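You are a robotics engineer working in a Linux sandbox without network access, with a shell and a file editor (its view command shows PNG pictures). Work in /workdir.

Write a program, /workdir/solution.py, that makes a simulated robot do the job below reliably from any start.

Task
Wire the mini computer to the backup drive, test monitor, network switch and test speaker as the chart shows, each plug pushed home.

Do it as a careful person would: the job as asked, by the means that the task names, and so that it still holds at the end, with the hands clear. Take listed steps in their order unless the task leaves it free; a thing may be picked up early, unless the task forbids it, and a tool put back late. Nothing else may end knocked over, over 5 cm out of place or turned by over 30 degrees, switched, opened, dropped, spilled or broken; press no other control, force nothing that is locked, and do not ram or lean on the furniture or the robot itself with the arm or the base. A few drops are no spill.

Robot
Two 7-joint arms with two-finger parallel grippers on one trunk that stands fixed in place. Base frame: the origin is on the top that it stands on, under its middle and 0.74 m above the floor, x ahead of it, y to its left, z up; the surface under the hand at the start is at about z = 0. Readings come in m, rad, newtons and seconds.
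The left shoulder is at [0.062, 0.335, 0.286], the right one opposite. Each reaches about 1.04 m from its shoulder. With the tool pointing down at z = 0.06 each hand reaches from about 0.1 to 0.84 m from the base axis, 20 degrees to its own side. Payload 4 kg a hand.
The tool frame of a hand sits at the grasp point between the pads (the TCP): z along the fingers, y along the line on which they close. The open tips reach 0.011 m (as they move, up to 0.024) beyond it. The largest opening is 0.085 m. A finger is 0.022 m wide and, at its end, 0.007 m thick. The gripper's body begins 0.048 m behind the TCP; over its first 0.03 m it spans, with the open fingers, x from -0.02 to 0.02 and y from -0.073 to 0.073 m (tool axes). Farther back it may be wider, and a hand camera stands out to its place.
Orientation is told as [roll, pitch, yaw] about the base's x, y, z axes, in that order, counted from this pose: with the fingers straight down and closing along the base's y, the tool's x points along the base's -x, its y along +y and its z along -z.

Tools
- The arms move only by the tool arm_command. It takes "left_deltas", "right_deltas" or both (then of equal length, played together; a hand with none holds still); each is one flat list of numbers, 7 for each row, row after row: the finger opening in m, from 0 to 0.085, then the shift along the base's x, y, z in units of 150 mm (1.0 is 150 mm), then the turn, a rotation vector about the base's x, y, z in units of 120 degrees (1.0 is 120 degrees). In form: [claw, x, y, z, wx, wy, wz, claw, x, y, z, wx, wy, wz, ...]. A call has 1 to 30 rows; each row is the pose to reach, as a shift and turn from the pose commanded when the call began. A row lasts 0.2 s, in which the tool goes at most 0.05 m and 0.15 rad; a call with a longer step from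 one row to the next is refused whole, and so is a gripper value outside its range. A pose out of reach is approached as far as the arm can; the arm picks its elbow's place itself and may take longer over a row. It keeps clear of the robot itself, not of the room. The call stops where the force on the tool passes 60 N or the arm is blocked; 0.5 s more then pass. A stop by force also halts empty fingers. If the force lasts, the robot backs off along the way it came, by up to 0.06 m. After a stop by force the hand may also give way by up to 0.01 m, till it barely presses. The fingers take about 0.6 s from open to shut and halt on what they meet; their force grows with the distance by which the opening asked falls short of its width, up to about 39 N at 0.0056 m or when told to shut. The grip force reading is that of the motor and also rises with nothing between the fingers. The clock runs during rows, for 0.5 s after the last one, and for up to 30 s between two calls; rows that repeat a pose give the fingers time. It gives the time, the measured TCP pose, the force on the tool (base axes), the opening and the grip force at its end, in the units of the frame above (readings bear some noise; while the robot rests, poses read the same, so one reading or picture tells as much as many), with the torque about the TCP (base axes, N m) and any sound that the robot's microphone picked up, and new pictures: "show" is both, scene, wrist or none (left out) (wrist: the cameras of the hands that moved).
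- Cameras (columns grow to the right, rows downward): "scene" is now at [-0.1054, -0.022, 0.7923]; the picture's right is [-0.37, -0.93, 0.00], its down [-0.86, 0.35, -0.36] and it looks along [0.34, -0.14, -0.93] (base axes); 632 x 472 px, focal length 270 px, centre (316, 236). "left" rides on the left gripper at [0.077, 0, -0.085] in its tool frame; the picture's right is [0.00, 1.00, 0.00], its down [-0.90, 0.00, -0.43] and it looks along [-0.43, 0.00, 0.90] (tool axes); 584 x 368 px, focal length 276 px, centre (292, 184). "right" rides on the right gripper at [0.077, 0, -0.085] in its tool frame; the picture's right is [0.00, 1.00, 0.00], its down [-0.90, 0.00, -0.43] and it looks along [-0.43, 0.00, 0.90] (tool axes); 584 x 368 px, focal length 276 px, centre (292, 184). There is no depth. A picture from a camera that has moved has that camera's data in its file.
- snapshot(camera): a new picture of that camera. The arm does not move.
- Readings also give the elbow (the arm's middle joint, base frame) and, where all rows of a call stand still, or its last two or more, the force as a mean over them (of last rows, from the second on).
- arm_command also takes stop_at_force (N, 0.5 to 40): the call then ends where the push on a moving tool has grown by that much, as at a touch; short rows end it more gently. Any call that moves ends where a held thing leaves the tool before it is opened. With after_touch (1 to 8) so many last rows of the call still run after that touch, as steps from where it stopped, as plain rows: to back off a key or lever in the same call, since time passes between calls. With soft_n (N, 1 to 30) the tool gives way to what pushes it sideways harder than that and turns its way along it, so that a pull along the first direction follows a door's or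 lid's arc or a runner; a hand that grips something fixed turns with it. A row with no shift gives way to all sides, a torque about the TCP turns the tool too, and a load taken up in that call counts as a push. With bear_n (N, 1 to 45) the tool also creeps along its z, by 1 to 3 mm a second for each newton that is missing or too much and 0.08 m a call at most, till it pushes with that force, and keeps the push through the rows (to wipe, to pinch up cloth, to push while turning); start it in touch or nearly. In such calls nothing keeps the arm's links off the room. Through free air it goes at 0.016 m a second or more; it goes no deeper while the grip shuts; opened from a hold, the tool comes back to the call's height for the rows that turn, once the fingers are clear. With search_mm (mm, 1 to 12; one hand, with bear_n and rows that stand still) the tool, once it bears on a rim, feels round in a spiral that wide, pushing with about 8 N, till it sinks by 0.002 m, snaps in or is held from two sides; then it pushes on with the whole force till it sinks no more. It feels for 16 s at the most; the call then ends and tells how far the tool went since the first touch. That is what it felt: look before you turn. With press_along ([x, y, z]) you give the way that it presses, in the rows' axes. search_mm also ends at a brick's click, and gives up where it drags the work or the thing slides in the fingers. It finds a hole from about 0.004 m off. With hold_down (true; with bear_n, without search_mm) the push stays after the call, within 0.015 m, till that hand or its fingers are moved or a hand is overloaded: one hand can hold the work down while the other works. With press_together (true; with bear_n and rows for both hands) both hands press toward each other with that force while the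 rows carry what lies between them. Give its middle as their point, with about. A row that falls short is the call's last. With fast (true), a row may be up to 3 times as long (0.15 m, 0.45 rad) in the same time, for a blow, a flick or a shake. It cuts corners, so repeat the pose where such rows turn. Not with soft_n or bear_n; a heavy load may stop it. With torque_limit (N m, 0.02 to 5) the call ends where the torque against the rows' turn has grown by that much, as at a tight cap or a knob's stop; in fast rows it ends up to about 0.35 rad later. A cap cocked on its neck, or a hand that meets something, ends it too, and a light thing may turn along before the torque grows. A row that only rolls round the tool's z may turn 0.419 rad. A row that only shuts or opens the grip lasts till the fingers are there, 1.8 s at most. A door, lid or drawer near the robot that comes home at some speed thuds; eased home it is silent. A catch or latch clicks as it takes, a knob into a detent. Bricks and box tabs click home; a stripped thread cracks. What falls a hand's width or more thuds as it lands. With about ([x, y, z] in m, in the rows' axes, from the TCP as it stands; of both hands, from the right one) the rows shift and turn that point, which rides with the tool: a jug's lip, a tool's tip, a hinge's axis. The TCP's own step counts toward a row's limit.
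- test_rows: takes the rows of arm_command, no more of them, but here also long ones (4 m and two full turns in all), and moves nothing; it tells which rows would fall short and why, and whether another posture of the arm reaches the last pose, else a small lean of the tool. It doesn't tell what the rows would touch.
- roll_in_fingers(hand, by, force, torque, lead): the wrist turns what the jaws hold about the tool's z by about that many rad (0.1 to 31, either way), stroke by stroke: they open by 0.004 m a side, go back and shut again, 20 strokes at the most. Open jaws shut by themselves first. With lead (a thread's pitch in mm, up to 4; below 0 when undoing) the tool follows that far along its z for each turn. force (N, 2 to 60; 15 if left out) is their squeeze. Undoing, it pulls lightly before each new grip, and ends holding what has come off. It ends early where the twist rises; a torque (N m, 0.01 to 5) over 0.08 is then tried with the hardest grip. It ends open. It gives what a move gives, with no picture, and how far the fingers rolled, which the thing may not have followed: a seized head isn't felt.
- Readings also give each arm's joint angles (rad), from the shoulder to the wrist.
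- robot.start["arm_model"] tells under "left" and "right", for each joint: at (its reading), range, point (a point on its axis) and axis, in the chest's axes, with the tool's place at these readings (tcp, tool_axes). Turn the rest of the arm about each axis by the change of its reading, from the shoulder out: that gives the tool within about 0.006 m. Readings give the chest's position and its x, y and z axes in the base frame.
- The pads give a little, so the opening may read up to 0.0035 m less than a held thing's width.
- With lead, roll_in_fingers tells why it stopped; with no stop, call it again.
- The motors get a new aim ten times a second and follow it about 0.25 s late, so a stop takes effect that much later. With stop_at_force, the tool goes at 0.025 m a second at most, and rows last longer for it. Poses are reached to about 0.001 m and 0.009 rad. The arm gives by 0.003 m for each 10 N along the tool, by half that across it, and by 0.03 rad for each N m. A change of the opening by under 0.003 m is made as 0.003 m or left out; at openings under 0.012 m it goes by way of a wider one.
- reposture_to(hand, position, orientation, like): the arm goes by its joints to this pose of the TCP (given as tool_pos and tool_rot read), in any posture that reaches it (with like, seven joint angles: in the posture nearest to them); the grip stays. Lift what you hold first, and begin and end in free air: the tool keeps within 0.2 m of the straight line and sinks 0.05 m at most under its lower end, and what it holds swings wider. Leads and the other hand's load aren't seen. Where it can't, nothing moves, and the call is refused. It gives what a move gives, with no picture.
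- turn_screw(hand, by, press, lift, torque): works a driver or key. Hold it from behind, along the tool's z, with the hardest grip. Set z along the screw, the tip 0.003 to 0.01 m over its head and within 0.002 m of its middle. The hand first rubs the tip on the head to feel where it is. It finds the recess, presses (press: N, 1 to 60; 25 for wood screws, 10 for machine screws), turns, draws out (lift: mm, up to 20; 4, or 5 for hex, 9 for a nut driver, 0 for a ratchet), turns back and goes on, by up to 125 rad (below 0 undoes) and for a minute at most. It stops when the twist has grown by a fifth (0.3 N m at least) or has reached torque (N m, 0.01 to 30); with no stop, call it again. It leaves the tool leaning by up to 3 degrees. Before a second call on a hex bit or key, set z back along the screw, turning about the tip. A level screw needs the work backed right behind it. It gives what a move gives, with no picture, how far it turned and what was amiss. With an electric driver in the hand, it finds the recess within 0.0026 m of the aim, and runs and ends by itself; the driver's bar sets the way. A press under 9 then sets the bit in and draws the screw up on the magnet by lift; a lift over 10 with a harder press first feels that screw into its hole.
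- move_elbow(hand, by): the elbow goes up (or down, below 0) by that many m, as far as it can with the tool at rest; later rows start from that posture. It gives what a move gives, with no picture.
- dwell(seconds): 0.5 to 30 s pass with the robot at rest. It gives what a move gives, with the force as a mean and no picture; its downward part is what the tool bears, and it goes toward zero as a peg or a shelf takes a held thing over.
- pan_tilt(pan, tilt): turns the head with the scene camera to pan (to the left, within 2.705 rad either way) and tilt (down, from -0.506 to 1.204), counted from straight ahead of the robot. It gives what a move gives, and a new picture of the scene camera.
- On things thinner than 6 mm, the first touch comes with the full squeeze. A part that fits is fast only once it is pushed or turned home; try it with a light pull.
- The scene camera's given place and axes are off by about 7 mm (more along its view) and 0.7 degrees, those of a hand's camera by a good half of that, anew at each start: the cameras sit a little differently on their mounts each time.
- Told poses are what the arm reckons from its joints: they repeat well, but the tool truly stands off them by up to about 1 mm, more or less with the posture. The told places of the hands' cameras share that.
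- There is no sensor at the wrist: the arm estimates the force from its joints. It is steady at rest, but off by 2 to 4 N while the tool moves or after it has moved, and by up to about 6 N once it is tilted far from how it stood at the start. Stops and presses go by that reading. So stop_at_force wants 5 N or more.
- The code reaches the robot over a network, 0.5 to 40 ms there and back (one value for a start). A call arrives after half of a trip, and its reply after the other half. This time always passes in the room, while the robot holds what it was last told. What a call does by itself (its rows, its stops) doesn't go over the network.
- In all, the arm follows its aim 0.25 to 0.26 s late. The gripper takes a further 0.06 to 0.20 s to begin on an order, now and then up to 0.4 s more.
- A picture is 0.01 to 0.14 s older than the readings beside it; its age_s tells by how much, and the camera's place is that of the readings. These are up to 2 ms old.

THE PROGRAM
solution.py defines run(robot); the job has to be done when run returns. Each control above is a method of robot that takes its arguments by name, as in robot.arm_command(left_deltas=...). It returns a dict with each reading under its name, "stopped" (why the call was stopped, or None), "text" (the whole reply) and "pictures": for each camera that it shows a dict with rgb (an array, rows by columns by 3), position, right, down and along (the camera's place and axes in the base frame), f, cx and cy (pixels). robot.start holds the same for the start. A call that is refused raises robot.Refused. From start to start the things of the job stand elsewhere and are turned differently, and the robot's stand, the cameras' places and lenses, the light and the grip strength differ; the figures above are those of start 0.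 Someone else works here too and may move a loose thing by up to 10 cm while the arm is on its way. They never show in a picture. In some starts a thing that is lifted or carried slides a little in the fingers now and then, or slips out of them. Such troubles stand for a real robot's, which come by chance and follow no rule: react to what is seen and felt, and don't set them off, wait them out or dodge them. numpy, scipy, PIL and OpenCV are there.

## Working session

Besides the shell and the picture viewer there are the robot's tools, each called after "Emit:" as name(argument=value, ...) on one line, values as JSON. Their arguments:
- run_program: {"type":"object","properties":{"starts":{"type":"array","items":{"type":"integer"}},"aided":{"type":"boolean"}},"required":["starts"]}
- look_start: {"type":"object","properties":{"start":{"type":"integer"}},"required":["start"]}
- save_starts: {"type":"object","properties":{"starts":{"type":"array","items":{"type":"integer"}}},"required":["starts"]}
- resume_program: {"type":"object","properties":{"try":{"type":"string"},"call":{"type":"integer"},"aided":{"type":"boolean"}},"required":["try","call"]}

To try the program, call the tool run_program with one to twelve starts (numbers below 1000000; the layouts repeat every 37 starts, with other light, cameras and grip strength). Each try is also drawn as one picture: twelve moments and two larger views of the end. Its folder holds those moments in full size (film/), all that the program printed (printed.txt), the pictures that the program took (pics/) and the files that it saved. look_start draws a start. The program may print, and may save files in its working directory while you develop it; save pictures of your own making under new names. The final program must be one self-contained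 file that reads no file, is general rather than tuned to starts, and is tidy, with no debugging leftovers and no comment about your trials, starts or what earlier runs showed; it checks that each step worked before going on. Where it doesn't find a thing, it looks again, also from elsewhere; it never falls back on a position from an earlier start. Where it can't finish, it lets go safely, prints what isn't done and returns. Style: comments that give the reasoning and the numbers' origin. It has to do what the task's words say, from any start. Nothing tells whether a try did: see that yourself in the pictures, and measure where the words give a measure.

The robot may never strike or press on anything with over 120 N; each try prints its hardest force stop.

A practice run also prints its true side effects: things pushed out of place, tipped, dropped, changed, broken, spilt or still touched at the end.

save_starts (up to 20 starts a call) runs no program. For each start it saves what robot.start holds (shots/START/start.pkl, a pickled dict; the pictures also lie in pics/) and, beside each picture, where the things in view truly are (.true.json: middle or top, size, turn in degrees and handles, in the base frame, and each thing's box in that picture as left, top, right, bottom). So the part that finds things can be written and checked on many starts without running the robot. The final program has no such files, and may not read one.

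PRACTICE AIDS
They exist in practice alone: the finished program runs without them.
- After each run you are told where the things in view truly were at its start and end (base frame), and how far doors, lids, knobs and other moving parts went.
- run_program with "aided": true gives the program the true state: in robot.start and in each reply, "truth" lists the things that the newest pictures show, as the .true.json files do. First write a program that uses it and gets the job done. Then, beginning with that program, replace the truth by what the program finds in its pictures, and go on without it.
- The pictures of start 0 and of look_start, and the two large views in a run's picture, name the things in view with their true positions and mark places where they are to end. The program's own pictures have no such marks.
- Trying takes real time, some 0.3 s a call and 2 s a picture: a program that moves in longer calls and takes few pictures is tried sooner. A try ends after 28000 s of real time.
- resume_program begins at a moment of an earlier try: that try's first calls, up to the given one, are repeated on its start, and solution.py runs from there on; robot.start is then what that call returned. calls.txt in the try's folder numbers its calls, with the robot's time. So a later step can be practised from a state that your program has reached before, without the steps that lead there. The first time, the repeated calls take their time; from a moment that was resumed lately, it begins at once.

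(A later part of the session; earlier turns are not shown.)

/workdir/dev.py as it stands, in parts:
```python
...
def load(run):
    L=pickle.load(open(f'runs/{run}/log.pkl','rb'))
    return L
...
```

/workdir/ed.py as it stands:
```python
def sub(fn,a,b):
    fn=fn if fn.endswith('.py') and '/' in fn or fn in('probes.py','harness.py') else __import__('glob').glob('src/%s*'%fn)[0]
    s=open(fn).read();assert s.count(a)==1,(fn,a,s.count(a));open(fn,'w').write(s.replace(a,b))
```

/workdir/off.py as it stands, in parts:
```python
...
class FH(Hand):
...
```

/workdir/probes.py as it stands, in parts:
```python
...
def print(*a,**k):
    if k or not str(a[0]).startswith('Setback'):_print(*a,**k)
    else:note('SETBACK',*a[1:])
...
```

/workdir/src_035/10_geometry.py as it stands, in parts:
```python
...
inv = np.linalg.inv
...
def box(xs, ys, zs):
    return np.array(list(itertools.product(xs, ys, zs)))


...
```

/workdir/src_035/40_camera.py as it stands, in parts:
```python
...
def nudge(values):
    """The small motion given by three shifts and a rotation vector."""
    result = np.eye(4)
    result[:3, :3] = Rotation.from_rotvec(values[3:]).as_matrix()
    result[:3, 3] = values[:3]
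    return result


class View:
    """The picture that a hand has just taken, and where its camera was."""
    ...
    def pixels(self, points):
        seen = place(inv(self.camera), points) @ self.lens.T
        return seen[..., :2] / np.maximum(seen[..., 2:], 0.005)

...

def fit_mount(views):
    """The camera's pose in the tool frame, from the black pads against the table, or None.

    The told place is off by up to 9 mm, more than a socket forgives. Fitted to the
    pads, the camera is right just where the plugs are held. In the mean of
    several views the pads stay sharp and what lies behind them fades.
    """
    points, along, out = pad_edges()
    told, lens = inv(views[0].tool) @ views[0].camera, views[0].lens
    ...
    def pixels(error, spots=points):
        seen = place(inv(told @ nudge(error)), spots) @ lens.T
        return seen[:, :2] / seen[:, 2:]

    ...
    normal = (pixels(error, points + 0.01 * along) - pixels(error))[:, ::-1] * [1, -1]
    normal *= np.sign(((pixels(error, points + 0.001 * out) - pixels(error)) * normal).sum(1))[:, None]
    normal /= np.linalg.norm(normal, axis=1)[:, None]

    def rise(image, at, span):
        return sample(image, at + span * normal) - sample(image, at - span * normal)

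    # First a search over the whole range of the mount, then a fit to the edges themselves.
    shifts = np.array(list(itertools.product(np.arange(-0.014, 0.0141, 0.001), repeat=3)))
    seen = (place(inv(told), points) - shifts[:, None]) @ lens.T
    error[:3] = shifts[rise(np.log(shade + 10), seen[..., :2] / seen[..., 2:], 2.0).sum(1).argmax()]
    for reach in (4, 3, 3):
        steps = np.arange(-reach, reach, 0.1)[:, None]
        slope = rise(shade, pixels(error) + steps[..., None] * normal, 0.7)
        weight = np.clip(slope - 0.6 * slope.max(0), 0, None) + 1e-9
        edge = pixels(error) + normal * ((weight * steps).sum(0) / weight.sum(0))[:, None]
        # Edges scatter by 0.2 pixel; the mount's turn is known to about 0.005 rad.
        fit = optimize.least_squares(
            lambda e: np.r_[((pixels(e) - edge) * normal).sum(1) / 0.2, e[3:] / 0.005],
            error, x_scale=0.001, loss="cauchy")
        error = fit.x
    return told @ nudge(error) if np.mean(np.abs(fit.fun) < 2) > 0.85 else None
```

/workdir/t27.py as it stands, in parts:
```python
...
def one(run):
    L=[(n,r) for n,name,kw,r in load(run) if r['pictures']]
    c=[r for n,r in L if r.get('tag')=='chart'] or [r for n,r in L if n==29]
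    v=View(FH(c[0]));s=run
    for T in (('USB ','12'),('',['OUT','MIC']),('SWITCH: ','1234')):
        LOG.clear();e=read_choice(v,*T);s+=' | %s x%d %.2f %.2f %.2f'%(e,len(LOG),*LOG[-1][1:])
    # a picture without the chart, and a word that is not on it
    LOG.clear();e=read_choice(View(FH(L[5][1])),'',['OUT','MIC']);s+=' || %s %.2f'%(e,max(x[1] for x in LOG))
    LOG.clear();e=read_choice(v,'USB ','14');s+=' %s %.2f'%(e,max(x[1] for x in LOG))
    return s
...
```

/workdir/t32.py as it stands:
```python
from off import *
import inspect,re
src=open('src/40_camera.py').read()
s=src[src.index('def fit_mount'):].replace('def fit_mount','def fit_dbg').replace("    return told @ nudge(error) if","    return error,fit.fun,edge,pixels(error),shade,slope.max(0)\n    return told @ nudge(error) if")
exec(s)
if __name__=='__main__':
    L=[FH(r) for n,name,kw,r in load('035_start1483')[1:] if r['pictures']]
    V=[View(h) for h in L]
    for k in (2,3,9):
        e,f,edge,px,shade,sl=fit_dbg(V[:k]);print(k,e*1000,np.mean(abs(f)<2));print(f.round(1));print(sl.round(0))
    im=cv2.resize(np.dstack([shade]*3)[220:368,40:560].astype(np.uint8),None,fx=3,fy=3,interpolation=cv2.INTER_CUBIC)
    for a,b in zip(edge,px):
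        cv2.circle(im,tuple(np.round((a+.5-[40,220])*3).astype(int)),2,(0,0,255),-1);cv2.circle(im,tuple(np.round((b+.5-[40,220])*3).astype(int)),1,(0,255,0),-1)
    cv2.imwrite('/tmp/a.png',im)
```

```bash
cd /workdir && python3 t32.py 2>&1 | tail -40; cat dev.py; cat harness.py probes.py mk.sh lg.sh sm.sh; nproc
```

```text
2 [-2.175 -0.555 14.037 -1.558 10.841  1.795] 0.4647887323943662
[  9.6 -11.9  -3.8  -0.    8.2  -9.7  -6.   11.    8.3  13.6  -0.1  -5.8   5.3 -13.2  -8.8  -3.3   4.2  14.5  13.7  12.7   0.7  -0.2   5.4 -11.2  -1.8  -0.5   4.5   5.7  -4.9   3.4   9.3  -0.4  -0.9
   0.6   0.1  -0.8   0.6   0.1   0.    0.2   0.8  -1.1  -0.6  -0.5  -0.6  -0.5  -1.1   0.3  -0.2  -0.2   6.7   7.6   7.2   7.2   7.8   6.6   8.1   7.2   6.8   7.6   6.3   7.9  -0.4  -0.5   0.4   0.1
  -0.7  -0.9  -0.3   2.2   0.4]
[  5.   5.   3.   3.   5.   4.   3.   3.   2.   2.   2.   2.   2.   3.   2.   0.   0.   0.   2.   2.   1.  -0.   1.   1.   2.   3.   2.   2.   3.   3.  78.  94. 101.  78. 117.  95.  72.  97.  77.
 117.  98.  91. 103. 107. 116.  99. 103.  81.  87. 106. 102.  84. 112.  86. 102. 118.  94. 123.  98. 111. 128. 108. 116. 104. 105.  54.  60.  57.]
3 [ -3.559  -2.399  16.114 -23.754  21.822  -0.656] 0.4788732394366197
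[  7.9   0.3  -1.  -11.9  -4.   -9.7  -8.5  -8.9   4.1   0.2  13.8  -9.9  -3.    8.6   6.3   0.3 -12.9  -6.    7.4  16.1  -5.7  12.7  -0.4  14.5   2.2  -4.6  15.9  14.7   7.4  10.4  -0.1  -0.7   0.4
   9.6   3.8   1.1   0.5   0.5  -0.7  -0.5  -1.6  -1.9  -1.5  -2.7  -3.6  -3.5  -5.5  -3.5  -4.7  -5.7   0.3   1.1  -0.1   1.1   0.7  -0.2   0.9  -0.4   0.1   0.2  -0.4   0.5  -0.2  -0.   11.9  -0.6
  -0.5  -0.5  -4.8   4.4  -0.1]
[  3.   3.   3.   2.   2.   3.   2.   3.   2.   1.   2.   2.   3.   2.   1.   1.   6.  16.  13.   4.   1.   1.   2.   2.   2.   1.   5.   8.   4.  71.  89.  95.  79.  49.  13.  86.  77.  95.  94.
 104.  88. 106. 102.  91.  90.  92.  84.  96.  90.  89.  81.  91. 114.  87. 113.  97.  99. 124.  88. 123. 102. 113. 101. 106.  48.  30.  48.  69.]
9 [-0.969 -1.619 14.419 -5.445  4.008  5.394] 0.49295774647887325
[  0.1  -4.8   6.9  -2.5  -5.2 -14.5  -4.3 -15.   -8.2  12.1  10.   12.8  10.2  14.6   1.1  -5.7  -0.1  -5.5  -8.5  10.   14.3   1.6   6.5  -4.  -11.2   8.2  16.1 -12.6   8.5  -4.    0.3  -9.3  -9.5
  -7.5  14.5   0.1   0.2  -0.4   0.2  -0.3   0.7  -0.5  -0.8  -0.1  -0.2   0.1  -0.4  -0.6  -0.1  -0.2   1.4   0.1   1.2   0.4   0.9   0.9  -0.4   0.9  -0.2  -0.6   0.2  -1.3 -11.6 -11.7  -2.2  -3.3
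 -12.2 -12.3  -1.1   0.8   1.1]
[  1.   1.   1.   1.   1.   4.   1.   1.   1.   1.   0.   3.   1.   1.   1.   1.   5.   3.   4.   4.   1.  -0.   0.   1.   1.   1.   0.   0.   2.   1.  76.  96.  93.  82.   1.  80.  98. 101.  85.
 110. 100.  87. 107. 106. 108. 100. 102.  95.  79.  85. 104. 103.  90. 119.  85. 109. 116. 101. 126.  95. 113. 119. 111. 108.  62.  43.  50.  59.]
import pickle,cv2,numpy as np,glob
def load(run):
    L=pickle.load(open(f'runs/{run}/log.pkl','rb'))
    return L
def rgb(p):return cv2.imdecode(p['rgb'],cv2.IMREAD_COLOR) if p['rgb'].ndim<3 else p['rgb']
def dec(r):
    r=dict(r);r['pictures']={c:dict(p,rgb=rgb(p)) for c,p in r['pictures'].items()};return r
def sheet(ims,n,fn='v/a.png',scale=1):
    h=max(i.shape[0] for i in ims);w=max(i.shape[1] for i in ims)
    ims=[i if i.ndim==3 else np.dstack([i]*3) for i in ims]
    ims=[np.pad(np.clip(i,0,255).astype(np.uint8),((0,h-i.shape[0]+2),(0,w-i.shape[1]+2),(0,0))) for i in ims]
    ims+=[ims[0]*0]*(-len(ims)%n)
    im=np.vstack([np.hstack(ims[i:i+n]) for i in range(0,len(ims),n)])
    if scale!=1:im=cv2.resize(im,None,fx=scale,fy=scale,interpolation=cv2.INTER_AREA if scale<1 else cv2.INTER_CUBIC)
    cv2.imwrite(fn,im[...,::-1])

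# ======================================================= dev harness (not in the final program)
import pickle as _pickle, time as _time, traceback as _tb
_OUT=open('out.txt','w');_LOG=[]
np.set_printoptions(precision=4,suppress=True,linewidth=220)
def note(*a):print(*a,file=_OUT,flush=True)
def _ps(T):
    e=Rotation.from_matrix(T[:3,:3]).as_euler('ZXY',degrees=True)
    return '(%.1f %.1f %.1f | y%.1f l%.1f r%.1f)'%(*(T[:3,3]*1000),e[0],-e[2],e[1])
class _Rec:
    def __init__(s,robot):
        s._r=robot;s.start=robot.start;s.Refused=robot.Refused;s.n=0;s._keep('start',{},robot.start)
    def _keep(s,name,kw,rep):
        r={k:v for k,v in rep.items() if k!='pictures'}
        r['pictures']={c:dict(p,rgb=cv2.imencode('.png',np.ascontiguousarray(p['rgb']))[1]) for c,p in (rep.get('pictures') or {}).items()}
        _LOG.append((s.n,name,kw,r))
    def __getattr__(s,name):
        f=getattr(s._r,name)
        def g(**kw):
            s.n+=1
            try:rep=f(**kw)
            except s.Refused as e:
                note('#%d'%s.n,name,'REFUSED',e);raise
            s._keep(name,kw,rep)
            side=kw.get('hand') or ('left' if 'left_deltas' in kw else 'right')
            known=('stops so far','time_s','left_','right_','chest','head','truth','left joints','right joints')
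            extra=[l[:260] for l in rep['text'].split('\n') if l and not l.startswith(known)]
            if side+'_tool_pos' in rep:
                T=np.eye(4);T[:3,:3]=Rotation.from_euler('xyz',rep[side+'_tool_rot']).as_matrix();T[:3,3]=rep[side+'_tool_pos']
                note('#%d'%s.n,name[:3],side[0],'t%.0f'%rep['time_s'],_ps(T),'F',np.round(rep[side+'_ft_force'],1),'o%.1f'%(rep[side+'_opening']*1000),'q',np.round(rep[side+'_joint angles'],1),'ey%.2f'%rep[side+'_elbow'][1],'PIC' if rep.get('pictures') else '',*extra)
            else:note('#%d'%s.n,name,*extra)
            return rep
        return g
_run=run
def run(robot):
    global REC
    REC=_Rec(robot);t=_time.process_time()
    try:_run(REC)
    except Exception:
        note(_tb.format_exc());print(_tb.format_exc()[-400:])
    finally:
        note('cpu %.0f'%(_time.process_time()-t))
        _pickle.dump(_LOG,open('log.pkl','wb'))
# ======================================================= dev probes (not in the final program)
def _tag(cls,name,fn):
    f=getattr(cls,name)
    def g(self,*a,**k):
        n=len(_LOG);r=f(self,*a,**k);fn(self,r,n,*a,**k);return r
    setattr(cls,name,g)
def _cal(self,r,n,hand):
    for e in _LOG[n:]:
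        if e[3]['pictures']:e[3]['tag']='cal'
def _truth(colour,T):
    "true plug nearest to T, in T's frame"
    P=[pose(*t['centre'],yaw=t['yaw']+90,lean=t.get('tilt',90)-90)@pose(.015-LEADS[colour].tip/2) for t in _LOG[-1][3].get('truth',[]) if t['name']==colour+' plug' and 'yaw' in t]
    return 'true '+_ps(inv(T)@min(P,key=lambda p:distance(p,T))) if P else ''
def _tdev(name,T):
    return ['true '+_ps(inv(T)@pose(*t['centre'][:2],yaw=t['yaw']+90)@pose(-.06)) for t in _LOG[-1][3].get('truth',[]) if name in t['name'] and 'yaw' in t]
def _s(T):return '(%.0f %.0f y%.0f)'%(*(T[:2,3]*1000),heading(T))
def _press(s,r,n,hand,held,so,tip,aim):
    out=[];F0=None
    for e in _LOG[n:]:
        h=Hand.__new__(Hand);h.side=hand.side;h._read(e[3])
        if F0 is None:F0=h.force;continue
        p=(inv(so)@h.at@held)[:3,3]*1000;F=(h.force-F0)@so[:3,:3]
        out.append('%.1f:%.0f'%(p[0],-F[0]))
    note('PRESS',np.array(aim)*1000,'SNAP' if r[1]=='home' else 'NO '+r[1],'peak',max(int(o.split(':')[1]) for o in out),p.round(1),F.round(0),' '.join(out))
_tag(Bench,'calibrate',_cal)
_tag(Lookout,'scan',lambda s,r,n,*a,**k:(_LOG[-1][3].update(tag='scan',devices=dict(s.devices),seated=[tuple(e) for e in s.seated]),note('SCAN',{c[0]:[_s(f) for f in v] for c,v in s.loose.items()})))
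_tag(Lookout,'survey',lambda s,r,n,name:(_LOG[-1][3].update(tag='survey',device=name,frame=s.devices[name],seated=[tuple(e) for e in s.seated]),note('SURVEY',name,_ps(s.devices[name]),*_tdev(name,s.devices[name]))))
_tag(Lookout,'gap',lambda s,r,n,view,end:note('GAP',tuple(end),'%.2f'%(r*1000),_truth(end.colour,s.socket(end))))
_tag(Planner,'plan',lambda s,r,n,end,plug:note('PLAN',tuple(end),r[0].grip.hand.side,*[(tuple(l.grip)[2:],_s(l.start),_ps(l.target),l.detour) for l in r],'cpu %.0f'%_time.process_time()))
_tag(Wiring,'grasp',lambda s,r,n,grip,*a:(_LOG[-1][3].update(tag='grip',held=r,colour=grip.colour),note('HELD',_ps(grip.tool@r),_truth(grip.colour,grip.hand.at@r))))
def _carry(s,r,n,leg,held):
    for e in _LOG[n:]:
        if e[3]['pictures']:e[3].update(tag='carried',held=held,colour=leg.grip.colour)
    if on_socket(leg.target):note('CARRIED',_truth(leg.grip.colour,leg.grip.hand.at@held))
_tag(Wiring,'carry',_carry)
_tag(Wiring,'press',_press)
_fh=slide_in_fingers
def slide_in_fingers(*a):
    r=_fh(*a);note('SHIFT %.1f PITCH %.1f'%(r[0]*1000,r[1]));return r
_tag(Lookout,'read_chart',lambda s,r,n:(_LOG[-1][3].update(tag='chart'),note('CHART',[e.label for e in s.ends])))
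_tag(Lookout,'find_devices',lambda s,r,n,names:note('DEV',{n:_s(f) for n,f in s.devices.items()}))
_print=print
def print(*a,**k):
    if k or not str(a[0]).startswith('Setback'):_print(*a,**k)
    else:note('SETBACK',*a[1:])
_tag(Planner,'shift',lambda s,r,n,end,plug:note('MOVE',tuple(end),'%.1f'%r[0],*([r[1].grip.hand.side,tuple(r[1].grip)[2:],_s(plug),_s(r[1].target)] if r[1] else [])))
python3 build.py src/[1-8]*.py "$@" probes.py harness.py && python3 -c "import solution"
grep -v "^#" runs/$1/out.txt | grep -v "^SCAN\|^SURVEY\|^GAP.*inf" | sed 's/ l-0.0 r0.0//g; s/ l0.0 r0.0//g' | cut -c1-${2:-200}
# one line per start: order, peaks, setbacks
for d in runs/$1_start*; do python3 - $d <<'P'
import sys,re
N={"('computer', 'USB 2')":'W',"('drive', 'USB')":'W2',"('computer', 'VIDEO')":'R',"('monitor', 'VIDEO')":'R2',"('computer', 'LAN')":'Y',"('switch', '3')":'Y2',"('computer', 'OUT')":'G',"('speaker', 'IN')":'G2'}
s=sys.argv[1].split('start')[1]+':';n=''
for l in open(sys.argv[1]+'/out.txt'):
    if l[0]=='#':
        n=l.split()[0]
        if 'passed its limit' in l:s+=' !60N'+n
        if 'thud' in l:s+=' !thud'+n
        if 'REFUSED' in l:s+=' !refused'+n
    e=[v for k,v in N.items() if k in l]
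    if l.startswith('PLAN'):s+=' '+e[0]+('l' if ' left ' in l else 'r')+('+' if l.count("', 0")>1 else '')+('' if '36.0 |' in l else '>')
    if l.startswith('MOVE'):s+=' [%s %s]'%(e[0],' '.join(re.findall(r'\([-\d]+ [-\d]+ y[-\d]+\)',l))+n)
    if l.startswith('PRESS'):s+='/'+('' if 'SNAP' in l else 'no')+re.search(r'peak (-?\d+)',l)[1]
    if l.startswith('SETBACK'):s+=' {'+l[8:-1][:40]+n+'}'
    if l.startswith('Traceback'):s+=' CRASH'
    if l.startswith('cpu'):s+=' '+l.strip()
print(s)
P
done
2
```

View /tmp/a.png

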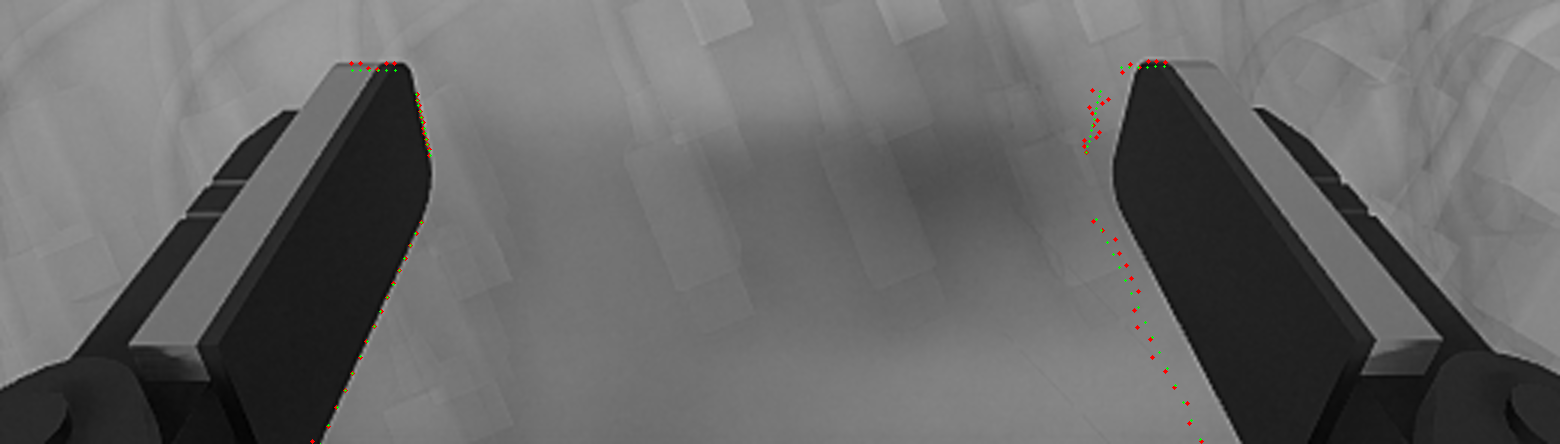

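```bash
cd /workdir && cat > t33.py <<'E'
from off import *
src=open('src/40_camera.py').read()
s=src[src.index('def fit_mount'):].replace('def fit_mount','def fit_dbg').replace("    return told @ nudge(error) if","    return error,fit.fun,edge,pixels(error),shade,slope.max(0)\n    return told @ nudge(error) if").replace('np.arange(-0.014, 0.0141, 0.001)','np.arange(-0.026, 0.0261, 0.001)')
exec(s)
L=[FH(r) for n,name,kw,r in load('035_start1483')[1:] if r['pictures']]
V=[View(h) for h in L]
print(len(V),[h.side for h in L],[h.opening for h in L])
import time
for k in (2,3,9):
    t=time.time();e,f,edge,px,shade,sl=fit_dbg(V[:k]);print(k,e*1000,np.mean(abs(f)<2),time.time()-t);print(f.round(1))
im=cv2.resize(np.dstack([shade]*3)[220:368,40:560].astype(np.uint8),None,fx=3,fy=3,interpolation=cv2.INTER_CUBIC)
for a,b in zip(edge,px):
    cv2.circle(im,tuple(np.round((a+.5-[40,220])*3).astype(int)),2,(0,0,255),-1);cv2.circle(im,tuple(np.round((b+.5-[40,220])*3).astype(int)),1,(0,255,0),-1)
cv2.imwrite('/tmp/a.png',im)
print(V[0].lens, inv(V[0].tool)@V[0].camera)
E
python3 t33.py
```

```text
18 ['right', 'right', 'right', 'right', 'right', 'right', 'right', 'right', 'right', 'right', 'right', 'right', 'right', 'right', 'right', 'right', 'right', 'right'] [0.0851, 0.0851, 0.0851, 0.0851, 0.0851, 0.0851, 0.0851, 0.0851, 0.0851, 0.0851, 0.0851, 0.0851, 0.0851, 0.0851, 0.0851, 0.0851, 0.0851, 0.0851]Traceback (most recent call last):
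  File "/workdir/t33.py", line 10, in <module>
    t=time.time();e,f,edge,px,shade,sl=fit_dbg(V[:k]);print(k,e*1000,np.mean(abs(f)<2),time.time()-t);print(f.round(1))
                                       ~~~~~~~^^^^^^^
  File "<string>", line 27, in fit_dbg
  File "<string>", line 22, in rise
  File "/workdir/src/40_camera.py", line 65, in sample
    return cv2.remap(image, flat, None, cv2.INTER_LINEAR).reshape(pixels.shape[:-1] + image.shape[2:])
           ~~~~~~~~~^^^^^^^^^^^^^^^^^^^^^^^^^^^^^^^^^^^^^
cv2.error: OpenCV(4.12.0) /io/opencv/modules/imgproc/src/imgwarp.cpp:1713: error: (-215:Assertion failed) dst.cols < SHRT_MAX && dst.rows < SHRT_MAX && src.cols < SHRT_MAX && src.rows < SHRT_MAX in function 'remap'
```

```bash
cd /workdir && python3 - <<'E'
s=open('t33.py').read()
s=s.replace(".replace('np.arange(-0.014, 0.0141, 0.001)','np.arange(-0.026, 0.0261, 0.001)')",".replace('np.array(list(itertools.product(np.arange(-0.014, 0.0141, 0.001), repeat=3)))','box(np.arange(-.016,.0161,.001),np.arange(-.016,.0161,.001),np.arange(-.028,.0281,.002))')")
open('t33.py','w').write(s)
E
python3 t33.py
```

```text
18 ['right', 'right', 'right', 'right', 'right', 'right', 'right', 'right', 'right', 'right', 'right', 'right', 'right', 'right', 'right', 'right', 'right', 'right'] [0.0851, 0.0851, 0.0851, 0.0851, 0.0851, 0.0851, 0.0851, 0.0851, 0.0851, 0.0851, 0.0851, 0.0851, 0.0851, 0.0851, 0.0851, 0.0851, 0.0851, 0.0851]
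2 [-4.113  0.24  19.053 -3.018 14.023 -1.141] 0.9154929577464789 0.17624187469482422
[ 0.2 -0.7 -0.5  0.1  0.5  0.3  0.4 -0.2 -0.7  0.1 -0.2 -0.2 -0.2 -0.8 -0.8 -0.5  1.3 -0.1  1.2 -0.2  1.  -0.1  0.9 -0.2  0.6 -0.3  0.4 -0.5 -3.6 -2.8  6.8 -3.5 -0.2  0.   0.   0.1  0.3 -0.1 -0.8
  0.3 -0.4  0.3 -1.3 -0.6 -0.4  0.  -0.4 -0.4 -0.7 -1.3  0.2 -0.   0.7 -0.5  1.   0.2  0.9  0.6 -0.3  0.8 -0.5  0.9 -0.3 -0.2  6.2 -0.7 -0.7 -0.7 -0.6  2.8 -0.2]
3 [-3.569 -0.178 19.227 -8.348  9.995  1.317] 0.9295774647887324 0.09181976318359375
[ 0.1 -0.2  0.  -0.1  0.4  0.   0.4 -0.8 -1.8 -0.  -1.3 -0.5 -0.5 -2.6 -2.3 -2.   1.2  0.   1.3 -0.1  0.9 -0.   1.3 -0.2  0.6 -0.2  1.  -0.4 -1.5 -0.6  9.6 -1.6 -0.4  0.1  0.2 -0.1  0.   0.4 -0.6
  0.1 -0.2  0.  -1.1 -0.2 -0.6  0.2 -0.8 -0.3 -0.4 -1.1  0.4  0.4  0.9 -0.3  1.2  0.   0.9  0.2 -0.6  0.6 -0.9  0.6 -0.2  0.  12.6 -0.6 -0.5 -0.6 -1.7  2.   0.3]
9 [ -3.383  -0.317  19.292 -10.08    8.562   2.133] 0.9014084507042254 0.0929262638092041
[ 0.2 -0.1  0.4 -0.1  0.1 -0.2  0.3 -0.9 -2.1 -0.3 -1.8 -0.8 -0.8 -2.8 -2.6 -2.4  0.9  0.4  1.1 -0.   1.1 -0.1  1.2 -0.2  1.  -0.3  1.  -0.4 -0.7  0.2 10.3 -1.4 -0.9 -0.9  0.1 -0.5  0.2  0.6 -0.4
  0.  -0.2 -0.1 -1.1 -0.1 -0.6  0.  -1.  -0.6 -0.4 -1.1  0.6  0.5  1.  -0.1  1.3  0.   0.9  0.3 -0.6  0.5 -1.   0.5 -0.2 -0.1 10.1 -0.7 -0.7 -0.7 -2.   1.7  0.4]
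[[275.7   0.  291.5]
 [  0.  275.7 183.5]
 [  0.    0.    1. ]] [[ 0.    -0.902 -0.432  0.077]
 [ 1.     0.001 -0.002  0.001]
 [ 0.002 -0.432  0.902 -0.084]
 [ 0.     0.     0.     1.   ]]
```

```bash
cd /workdir && python3 - <<'E'
from ed import sub
sub('40',"""    shifts = np.array(list(itertools.product(np.arange(-0.014, 0.0141, 0.001), repeat=3)))
""","""    sideways = np.linspace(-0.016, 0.016, 33)
    shifts = box(sideways, sideways, np.linspace(-0.028, 0.028, 29))
""")
sub('40',"""    The told place is off by up to 9 mm, more than a socket forgives. Fitted to the
    pads, the camera is right just where the plugs are held. In the mean of
    several views the pads stay sharp and what lies behind them fades.
""","""    The told place is off by some 4 mm, and by up to 20 along the view: far more than a socket
    forgives. Fitted to the pads, the camera is right just where the plugs are held. In the
    mean of several views the pads stay sharp and what lies behind them fades.
""")
E
cat > t34.py <<'E'
from off import *
import os
src=open('src/40_camera.py').read()
s=src[src.index('def fit_mount'):].replace('def fit_mount','def fit_dbg').replace("    return told @ nudge(error) if","    return error,np.mean(np.abs(fit.fun) < 2)\n    return told @ nudge(error) if")
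exec(s)
src=open('src_035/40_camera.py').read()
s=src[src.index('def fit_mount'):].replace('def fit_mount','def fit_old').replace("    return told @ nudge(error) if","    return error,np.mean(np.abs(fit.fun) < 2)\n    return told @ nudge(error) if")
exec(s)
seen=set();E=[]
for d in sorted(glob.glob('runs/0[1-9]*'))[::-1]:
    st=d.split('start')[1]
    if st in seen or not os.path.exists(d+'/log.pkl'):continue
    try:L=[FH(r) for n,name,kw,r in load(d[5:])[1:] if r['pictures'] and r.get('tag')=='cal']
    except Exception as e:print(d,e);continue
    if not L:continue
    seen.add(st)
    for side in('left','right'):
        V=[View(h) for h in L if h.side==side]
        if len(V)<2:continue
        e,q=fit_dbg(V);e0,q0=fit_old(V);E.append(e)
        print(d[5:],side,len(V),(e*1000).round(1),'%.2f %.2f'%(q,q0),'diff %.2f'%(np.abs(e-e0)[:3].max()*1000))
E=np.array(E)*1000;print(E.std(0),np.abs(E).max(0))
E
timeout 550 python3 t34.py
```

```text
035_start1516 left 2 [ 0.8 -0.2  4.1  0.7 -2.3 -0.2] 0.92 0.92 diff 0.00
035_start1516 right 2 [-3.9 -5.2  0.9 -1.2  3.  -6. ] 0.99 0.99 diff 0.00
035_start1510 left 2 [ 2.9 -3.1 -8.2  0.6  0.5 -2.3] 0.90 0.90 diff 0.00
035_start1510 right 2 [-2.7 -1.7 -1.2 -6.1 -3.9  3.7] 0.94 0.94 diff 0.00
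035_start1503 left 2 [ 2.3 -2.5 -0.4 -1.1 -1.6  7.6] 0.97 0.97 diff 0.00
035_start1503 right 2 [-1.   1.5 -8.1 -7.5  9.2 -1.5] 0.93 0.93 diff 0.00
035_start1499 left 2 [-4.2  2.7  6.  -4.1  0.3 -4.1] 0.90 0.90 diff 0.00
035_start1499 right 2 [ 0.6 -1.   4.7 -7.5  6.6  8.3] 0.92 0.92 diff 0.01
035_start1495 left 2 [  1.5   3.4  -2.4 -17.5   2.   -6.7] 0.92 0.92 diff 0.00
035_start1495 right 2 [ -2.8   1.9 -12.   -2.4  -2.8  -7.1] 0.89 0.89 diff 0.00
035_start1494 left 2 [-1.7 -2.3 -4.4  1.6  4.2 -2.3] 0.97 0.97 diff 0.00
035_start1494 right 2 [-3.9 -1.7  5.3 -2.9  7.4 -4.5] 0.93 0.93 diff 0.01
035_start1493 left 2 [  1.9  -0.4   3.2 -19.5   6.   -3.6] 0.96 0.96 diff 0.00
035_start1493 right 2 [-2.3 -4.   8.8 -8.9  2.1  3.8] 0.99 0.99 diff 0.00
035_start1492 left 2 [ 0.6 -3.5 -7.1 -1.3  1.  -5.2] 0.96 0.96 diff 0.00
035_start1492 right 2 [ 3.4  2.7  4.7 -7.2 -1.8 -2.2] 0.89 0.89 diff 0.01
035_start1489 left 2 [  1.6   1.4   2.3  -0.9   1.4 -10.6] 0.89 0.89 diff 0.00
035_start1489 right 2 [-3.3  0.2  1.9 -7.5  6.2  2.7] 0.89 0.89 diff 0.00
035_start1485 left 2 [ 2.3  0.5 -2.   1.5 -0.9 -7. ] 0.93 0.93 diff 0.00
035_start1485 right 2 [-3.5  1.7  0.9 -9.8 -7.9 -5.2] 0.89 0.89 diff 0.02
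035_start1484 left 2 [ -1.1  -1.1  -2.7 -13.   -1.6   1.2] 0.90 0.90 diff 0.02
035_start1484 right 2 [-0.9 -4.5  1.3 -9.7  6.6  2.6] 0.92 0.92 diff 0.00
034_start1115 left 2 [ 0.9  1.1 -6.3 -7.9 -5.6 -4.7] 0.92 0.92 diff 0.00
034_start1115 right 2 [ 1.1 -0.5 -3.5 -0.7  1.6  0.9] 0.93 0.93 diff 0.01
032_start1140 left 2 [ 0.9 -2.7 12.5 -9.7  6.9  2.8] 0.94 0.94 diff 0.00
032_start1140 right 2 [ 1.8 -1.8 -5.  -0.   1.7 -6.7] 0.92 0.92 diff 0.01
024_start54 left 2 [-1.5 -4.7  6.9 -4.4  2.  -1.7] 0.94 0.94 diff 0.00
024_start54 right 2 [ -4.7  -1.1 -13.4  -8.2  -3.7  -2. ] 0.94 0.94 diff 0.00
024_start53 left 2 [ 0.3  2.5 -4.9 -0.7  7.3  1.3] 0.96 0.96 diff 0.01
024_start53 right 2 [-3.5  0.3 -6.4 -4.6 -1.4  3.4] 0.96 0.96 diff 0.02
024_start51 left 2 [-1.4  2.6 -8.9 -3.6  0.7  1.1] 0.93 0.93 diff 0.01
024_start51 right 2 [-2.1  2.7 -4.  -1.6  1.2  1.4] 0.90 0.92 diff 0.02
024_start49 left 2 [-0.3  3.2 -3.4 -4.3 -1.9 -1.5] 0.89 0.89 diff 0.00
024_start49 right 2 [ 4.1  1.1  2.7 -0.1 -4.   0.9] 0.94 0.94 diff 0.00
024_start47 left 2 [-2.4 -0.1 -5.  -8.5  8.3 -0.4] 0.97 0.97 diff 0.00
024_start47 right 2 [  3.3   2.1   1.2 -10.3   3.7   7.6] 0.92 0.92 diff 0.01
024_start42 left 2 [ -2.5   0.4   6.  -10.2  10.6   5.3] 0.94 0.94 diff 0.00
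024_start42 right 2 [  0.5  -6.   -5.4 -10.7  -0.3   0.2] 0.94 0.94 diff 0.00
024_start41 left 2 [  0.5   1.4   2.3 -12.8   0.4   0.3] 0.93 0.93 diff 0.00
024_start41 right 2 [ -2.3   0.3   2.  -14.6  -1.8   2.3] 0.97 0.97 diff 0.00
024_start37 left 2 [  3.4  -2.4  -4.4 -12.9  -3.8  -3.3] 0.93 0.93 diff 0.00
024_start37 right 2 [ 0.9  1.  -2.7 -5.7  0.1 -3.6] 0.94 0.94 diff 0.01
023_start55 left 2 [ 4.4 -1.2  0.5 -2.6  0.   2.6] 0.90 0.92 diff 0.03
023_start55 right 2 [ 1.7 -0.6 -0.2 -6.4  3.3  0.9] 0.90 0.90 diff 0.01
023_start48 left 2 [-5.4  2.7  0.2 -7.3 -3.  -0.1] 0.96 0.96 diff 0.00
023_start48 right 2 [ 2.8  0.2  4.9 -8.4 -0.3 -3.2] 0.96 0.96 diff 0.01
023_start45 left 2 [  1.6  -0.5  -3.3 -12.1   5.2   3. ] 0.96 0.96 diff 0.01
023_start45 right 2 [-0.8  1.  -2.8 -0.3  6.4  0.1] 0.93 0.93 diff 0.01
023_start44 left 2 [-0.3 -0.2  3.5 -5.9  2.4  0.6] 0.96 0.96 diff 0.00
023_start44 right 2 [-1.2 -5.9 -9.3  2.4  0.3 -3.7] 0.89 0.89 diff 0.01
023_start40 left 2 [ 1.3  0.3 -3.5 -8.9 -2.3 -3.1] 0.97 0.97 diff 0.00
023_start40 right 2 [  4.9  -4.2   9.3 -14.8  -6.3   4.8] 0.89 0.89 diff 0.00
023_start38 left 2 [ 1.3 -2.4  1.8  0.   0.2  3.6] 0.92 0.92 diff 0.00
023_start38 right 2 [ 0.7  1.8  1.9 -5.6 -4.9 -4.6] 0.89 0.89 diff 0.00
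022_start19 left 2 [ 1.1  2.5  2.8 -5.1  2.8  7.7] 0.93 0.93 diff 0.01
022_start19 right 2 [-1.3 -4.7 -7.8 -2.6  4.2  4.8] 0.92 0.92 diff 0.00
022_start15 left 2 [ 1.   0.4 -4.8 -8.7  2.3  8.4] 0.89 0.89 diff 0.00
022_start15 right 2 [ 1.9  2.   2.6 -5.2  3.8 -6.9] 0.93 0.93 diff 0.00
022_start14 left 2 [ 0.2 -2.4  1.4 -1.  -0.9  0.1] 0.90 0.90 diff 0.01
022_start14 right 2 [ 0.2 -1.3 -5.6  0.8 -1.2 -1.4] 0.92 0.92 diff 0.00
021_start6 left 2 [ -2.2  -1.2 -10.1  -1.2   5.6   4.2] 0.93 0.93 diff 0.00
021_start6 right 2 [  1.5  -1.1   6.3 -25.7   4.5   1.4] 0.92 0.92 diff 0.00
021_start2 left 2 [-2.4 -0.5  2.3 -5.4 -7.2 -3.8] 0.99 0.99 diff 0.00
021_start2 right 2 [-3.8 -0.1 -0.2 -2.7 -3.9 -1.7] 0.96 0.96 diff 0.00
020_start9 left 2 [-2.3  2.  -0.1 -1.7 -1.8 -9.3] 0.93 0.93 diff 0.00
020_start9 right 2 [ -0.8  -3.5   3.1 -15.3   1.5   4.3] 0.93 0.93 diff 0.00
020_start4 left 2 [-0.8 -1.2  2.6 -2.8  0.9  0.2] 0.90 0.92 diff 0.01
020_start4 right 2 [  0.1   1.3  -3.3 -10.8  -1.1  -0.4] 0.92 0.92 diff 0.00
020_start17 left 2 [ 2.   4.   7.9 -0.3 11.5 -0.5] 0.90 0.90 diff 0.00
020_start17 right 2 [ 2.9 -3.5  3.2 -8.3  0.4 -3.6] 0.93 0.93 diff 0.00
020_start16 left 2 [  0.2   1.    5.6 -11.7  -0.2  -3.3] 0.93 0.94 diff 0.01
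020_start16 right 2 [ 4.9 -0.5 -0.4 -2.9 -1.6 -0.8] 0.99 0.99 diff 0.00
020_start13 left 2 [ 2.9 -0.5  2.6 -6.5  2.7  3.7] 0.96 0.96 diff 0.00
020_start13 right 2 [-1.4 -0.3  3.9 -2.6  5.4 -5.2] 0.90 0.90 diff 0.00
020_start12 left 2 [0.5 1.5 2.1 0.7 3.5 0.5] 0.97 0.97 diff 0.00
020_start12 right 2 [ 4.6 -4.7 -0.1 -3.6 11.7  4.3] 0.96 0.96 diff 0.00
020_start10 left 2 [ 0.1 -3.3  0.8 -2.  -0.1 -0.5] 0.97 0.97 diff 0.00
020_start10 right 2 [ 2.9 -2.7  0.5 -5.7  3.7  1.3] 0.92 0.92 diff 0.00
019_start7 left 2 [-0.7 -0.4 -8.4 -2.9  1.9 -0.4] 0.93 0.93 diff 0.00
019_start7 right 2 [  3.1   2.7   6.6 -13.7  -4.9   0.7] 0.93 0.93 diff 0.00
019_start11 left 2 [ 2.3 -1.7 -6.5  0.1 12.6 -0.6] 0.92 0.92 diff 0.00
019_start11 right 2 [ -1.   -1.7   3.1 -10.1   2.3  -4.2] 0.92 0.92 diff 0.03
018_start8 left 2 [ 1.2 -0.5  4.  -5.5 -1.4  3.6] 0.99 0.99 diff 0.00
018_start8 right 2 [-2.6  0.3 -2.5 -4.2  7.8  3.7] 0.93 0.93 diff 0.00
017_start5 left 2 [ 4.6 -0.4  5.4 -3.3  1.9  1.2] 0.92 0.92 diff 0.00
017_start5 right 2 [  0.7  -1.8  -2.2 -19.1  12.1  -5.1] 0.94 0.94 diff 0.00
017_start3 left 2 [-0.8 -2.3 -1.1 -1.  -6.  -4.4] 0.94 0.94 diff 0.01
017_start3 right 2 [-3.4 -5.1 -4.  -7.2  0.6  1.2] 0.99 0.99 diff 0.01
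016_start1 left 2 [ 1.6 -0.2  2.8 -2.6  1.6 -5.7] 0.96 0.96 diff 0.00
016_start1 right 2 [-4.6  1.8 -9.1 -1.6  0.9  6.7] 0.90 0.90 diff 0.01
016_start0 left 2 [-6.7 -0.7 -4.1 -1.  -1.5  2.5] 0.97 0.97 diff 0.00
016_start0 right 2 [ 1.5 -2.3  0.4 -0.9 -8.   4.8] 0.93 0.93 diff 0.00
[2.525 2.31  5.077 5.36  4.483 4.079] [ 6.73   6.032 13.428 25.719 12.63  10.595]
```

```bash
cd /workdir && sh sm.sh 035 | cut -c1-2500
```

```text
1483: {the right camera does not show the pads #12} {the right camera does not show the pads #24} cpu 2
1484: Yl/15 [R (359 -20 y0) (201 -167 y0)#122] Wl/20 W2l/23 [G (254 -91 y10) (201 -87 y0)#243] [G (206 -81 y7) (326 -127 y0)#266] [G (326 -128 y-8) (201 -47 y0)#289] Rl+/21 R2r/15 Y2l/16 [G (294 12 y34) (317 -134 y32)#473] Gl> Gl/19 G2r+/29 cpu 72
1485: Yl/19 [R (364 49 y3) (349 21 y0)#112] Wl/15 W2l/18 Rl/20 R2r/16 Y2l/14 Gl/21 G2l/16 cpu 55
1489: Yl/17 [R (281 -118 y-2) (274 -137 y0)#125] Wl/21 W2l/19 [G (350 -160 y1) (349 -197 y0)#248] Rl/19 R2r/19 Y2r/17 Gr/13 G2r+/11 cpu 58
1492: Wl/19 W2l/13 Yl/18 [G (257 -114 y10) (274 -150 y0)#214] Rl/17 R2r/15 Y2l/16 Gl/17 G2r+/18 cpu 52
1493: Wl/17 W2r/20 Rr/18 R2r/21 Yr/15 Y2l/32 Gl/16 G2l+/14 cpu 55
1494: Yl+/18 [R (326 31 y1) (198 -44 y0)#118] Wl/18 [G (284 43 y31) (349 -24 y30)#182] W2l/24 Rl/18 R2r/18 Y2l/15 Gl/19 G2l+/11 cpu 57
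1495: Yl/12 [R (305 -37 y24) (301 -79 y0)#115] Wl/15 W2l/29 Rl/24 R2r+/19 Y2l/14 Gl/8 [G2 (252 -475 y-13) (275 -478 y0)#399] G2r> G2r+/22 cpu 63
1499: Yl/26 [G (260 51 y7) (224 -19 y0)#115] [G (225 -19 y-9) (199 -39 y0)#138] [R (306 15 y0) (249 101 y0)#177] [G (212 -11 y1) (349 -19 y0)#200] Wl+ {the socket is no longer where it was#245} [W (281 -65 y1) (176 154 y-21)#261] Wr> {the fingers did not shut on the plug alo#272} [R (249 102 y6) (241 139 y0)#284] [W (283 -70 y-12) (196 79 y0)#311] Wr> [W (263 34 y-80) (351 184 y-77)#384] Wr> {the fingers did not shut on the plug alo#395} [R (242 140 y5) (218 159 y0)#407] W2r {the fingers did not shut on the plug alo#455} [Y2 (184 48 y-145) (191 -53 y0)#467] [Y2 (202 -60 y-24) (341 -193 y0)#491] {the fingers did not shut on the plug alo#501} [W2 (216 -62 y-67) (341 196 y-74)#537] W2r> W2r+/22 [Y2 (263 22 y3) (191 -53 y0)#607] [W (384 62 y-4) (346 219 y-30)#696] {the fingers did not shut on the plug alo#706} [W (383 58 y-10) (346 99 y0)#718] {the fingers did not shut on the plug alo#728} [W (384 57 y-10) (346 259 y30)#740] {the fingers did not shut on the plug alo#750} Rr/13 R2r/18 Y2l/15 [G (386 128 y-4) (314 -1 y-3)#909] Gl> {the left arm cannot rise#926} {the left arm cannot rise#932} {the left arm cannot rise#938} {the left arm cannot rise#944} {the left arm cannot rise#950} {the left arm cannot rise#956} {the left arm cannot rise#962} {the left arm cannot rise#968} {the left arm cannot rise#974} {the left arm cannot rise#980} {the left arm cannot rise#986} {the left arm cannot rise#992} G2l/13 Wr+ {the plug is no longer where it was#1100} [W (381 60 y-7) (342 137 y30)#1116] Wr+ {the right arm was stopped on its way#1122} [W (381 60 y-7) (342 137 y30)#1138] Wr+ {the fingers did not shut on the plug alo#1148} {a plug is nowhere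 to be seen#1239} [R (365 37 y-5) (239 56 y0)#1267] Rl+/16 Gl/17 {a plug is nowhere to be seen#1436} {a plug is nowhere to be seen#1516} {a plug is nowhere to be seen#1596} {a plug is nowhere to be seen#1676} R2r/no28 cpu 240
1503: Wl/22 W2l/24 Rl/15 R2r/15 Yr/24 Y2l/14 Gl/14 G2r> G2r> [G2 (366 -292 y37) (342 -377 y33)#423] G2r> G2r> !thud#457 G2l+ {the plug has slid in the fingers#503} [G2 (334 -325 y22) (324 -388 y0)#515] G2r> G2r> G2l/21 cpu 136
1510: Yl/15 [R (335 -52 y10) (199 -80 y0)#117] Wl/24 W2l/21 Rr/22 R2r/25 !60N#332 Y2l+/16 Gl/21 G2r+/26 cpu 65
1516: Wl/20 Yl/18 [R (297 36 y-1) (348 20 y0)#150] W2r/17 Rr/15 R2r/19 Y2l/15 Gl/17 G2r> G2l/18 cpu 68
```

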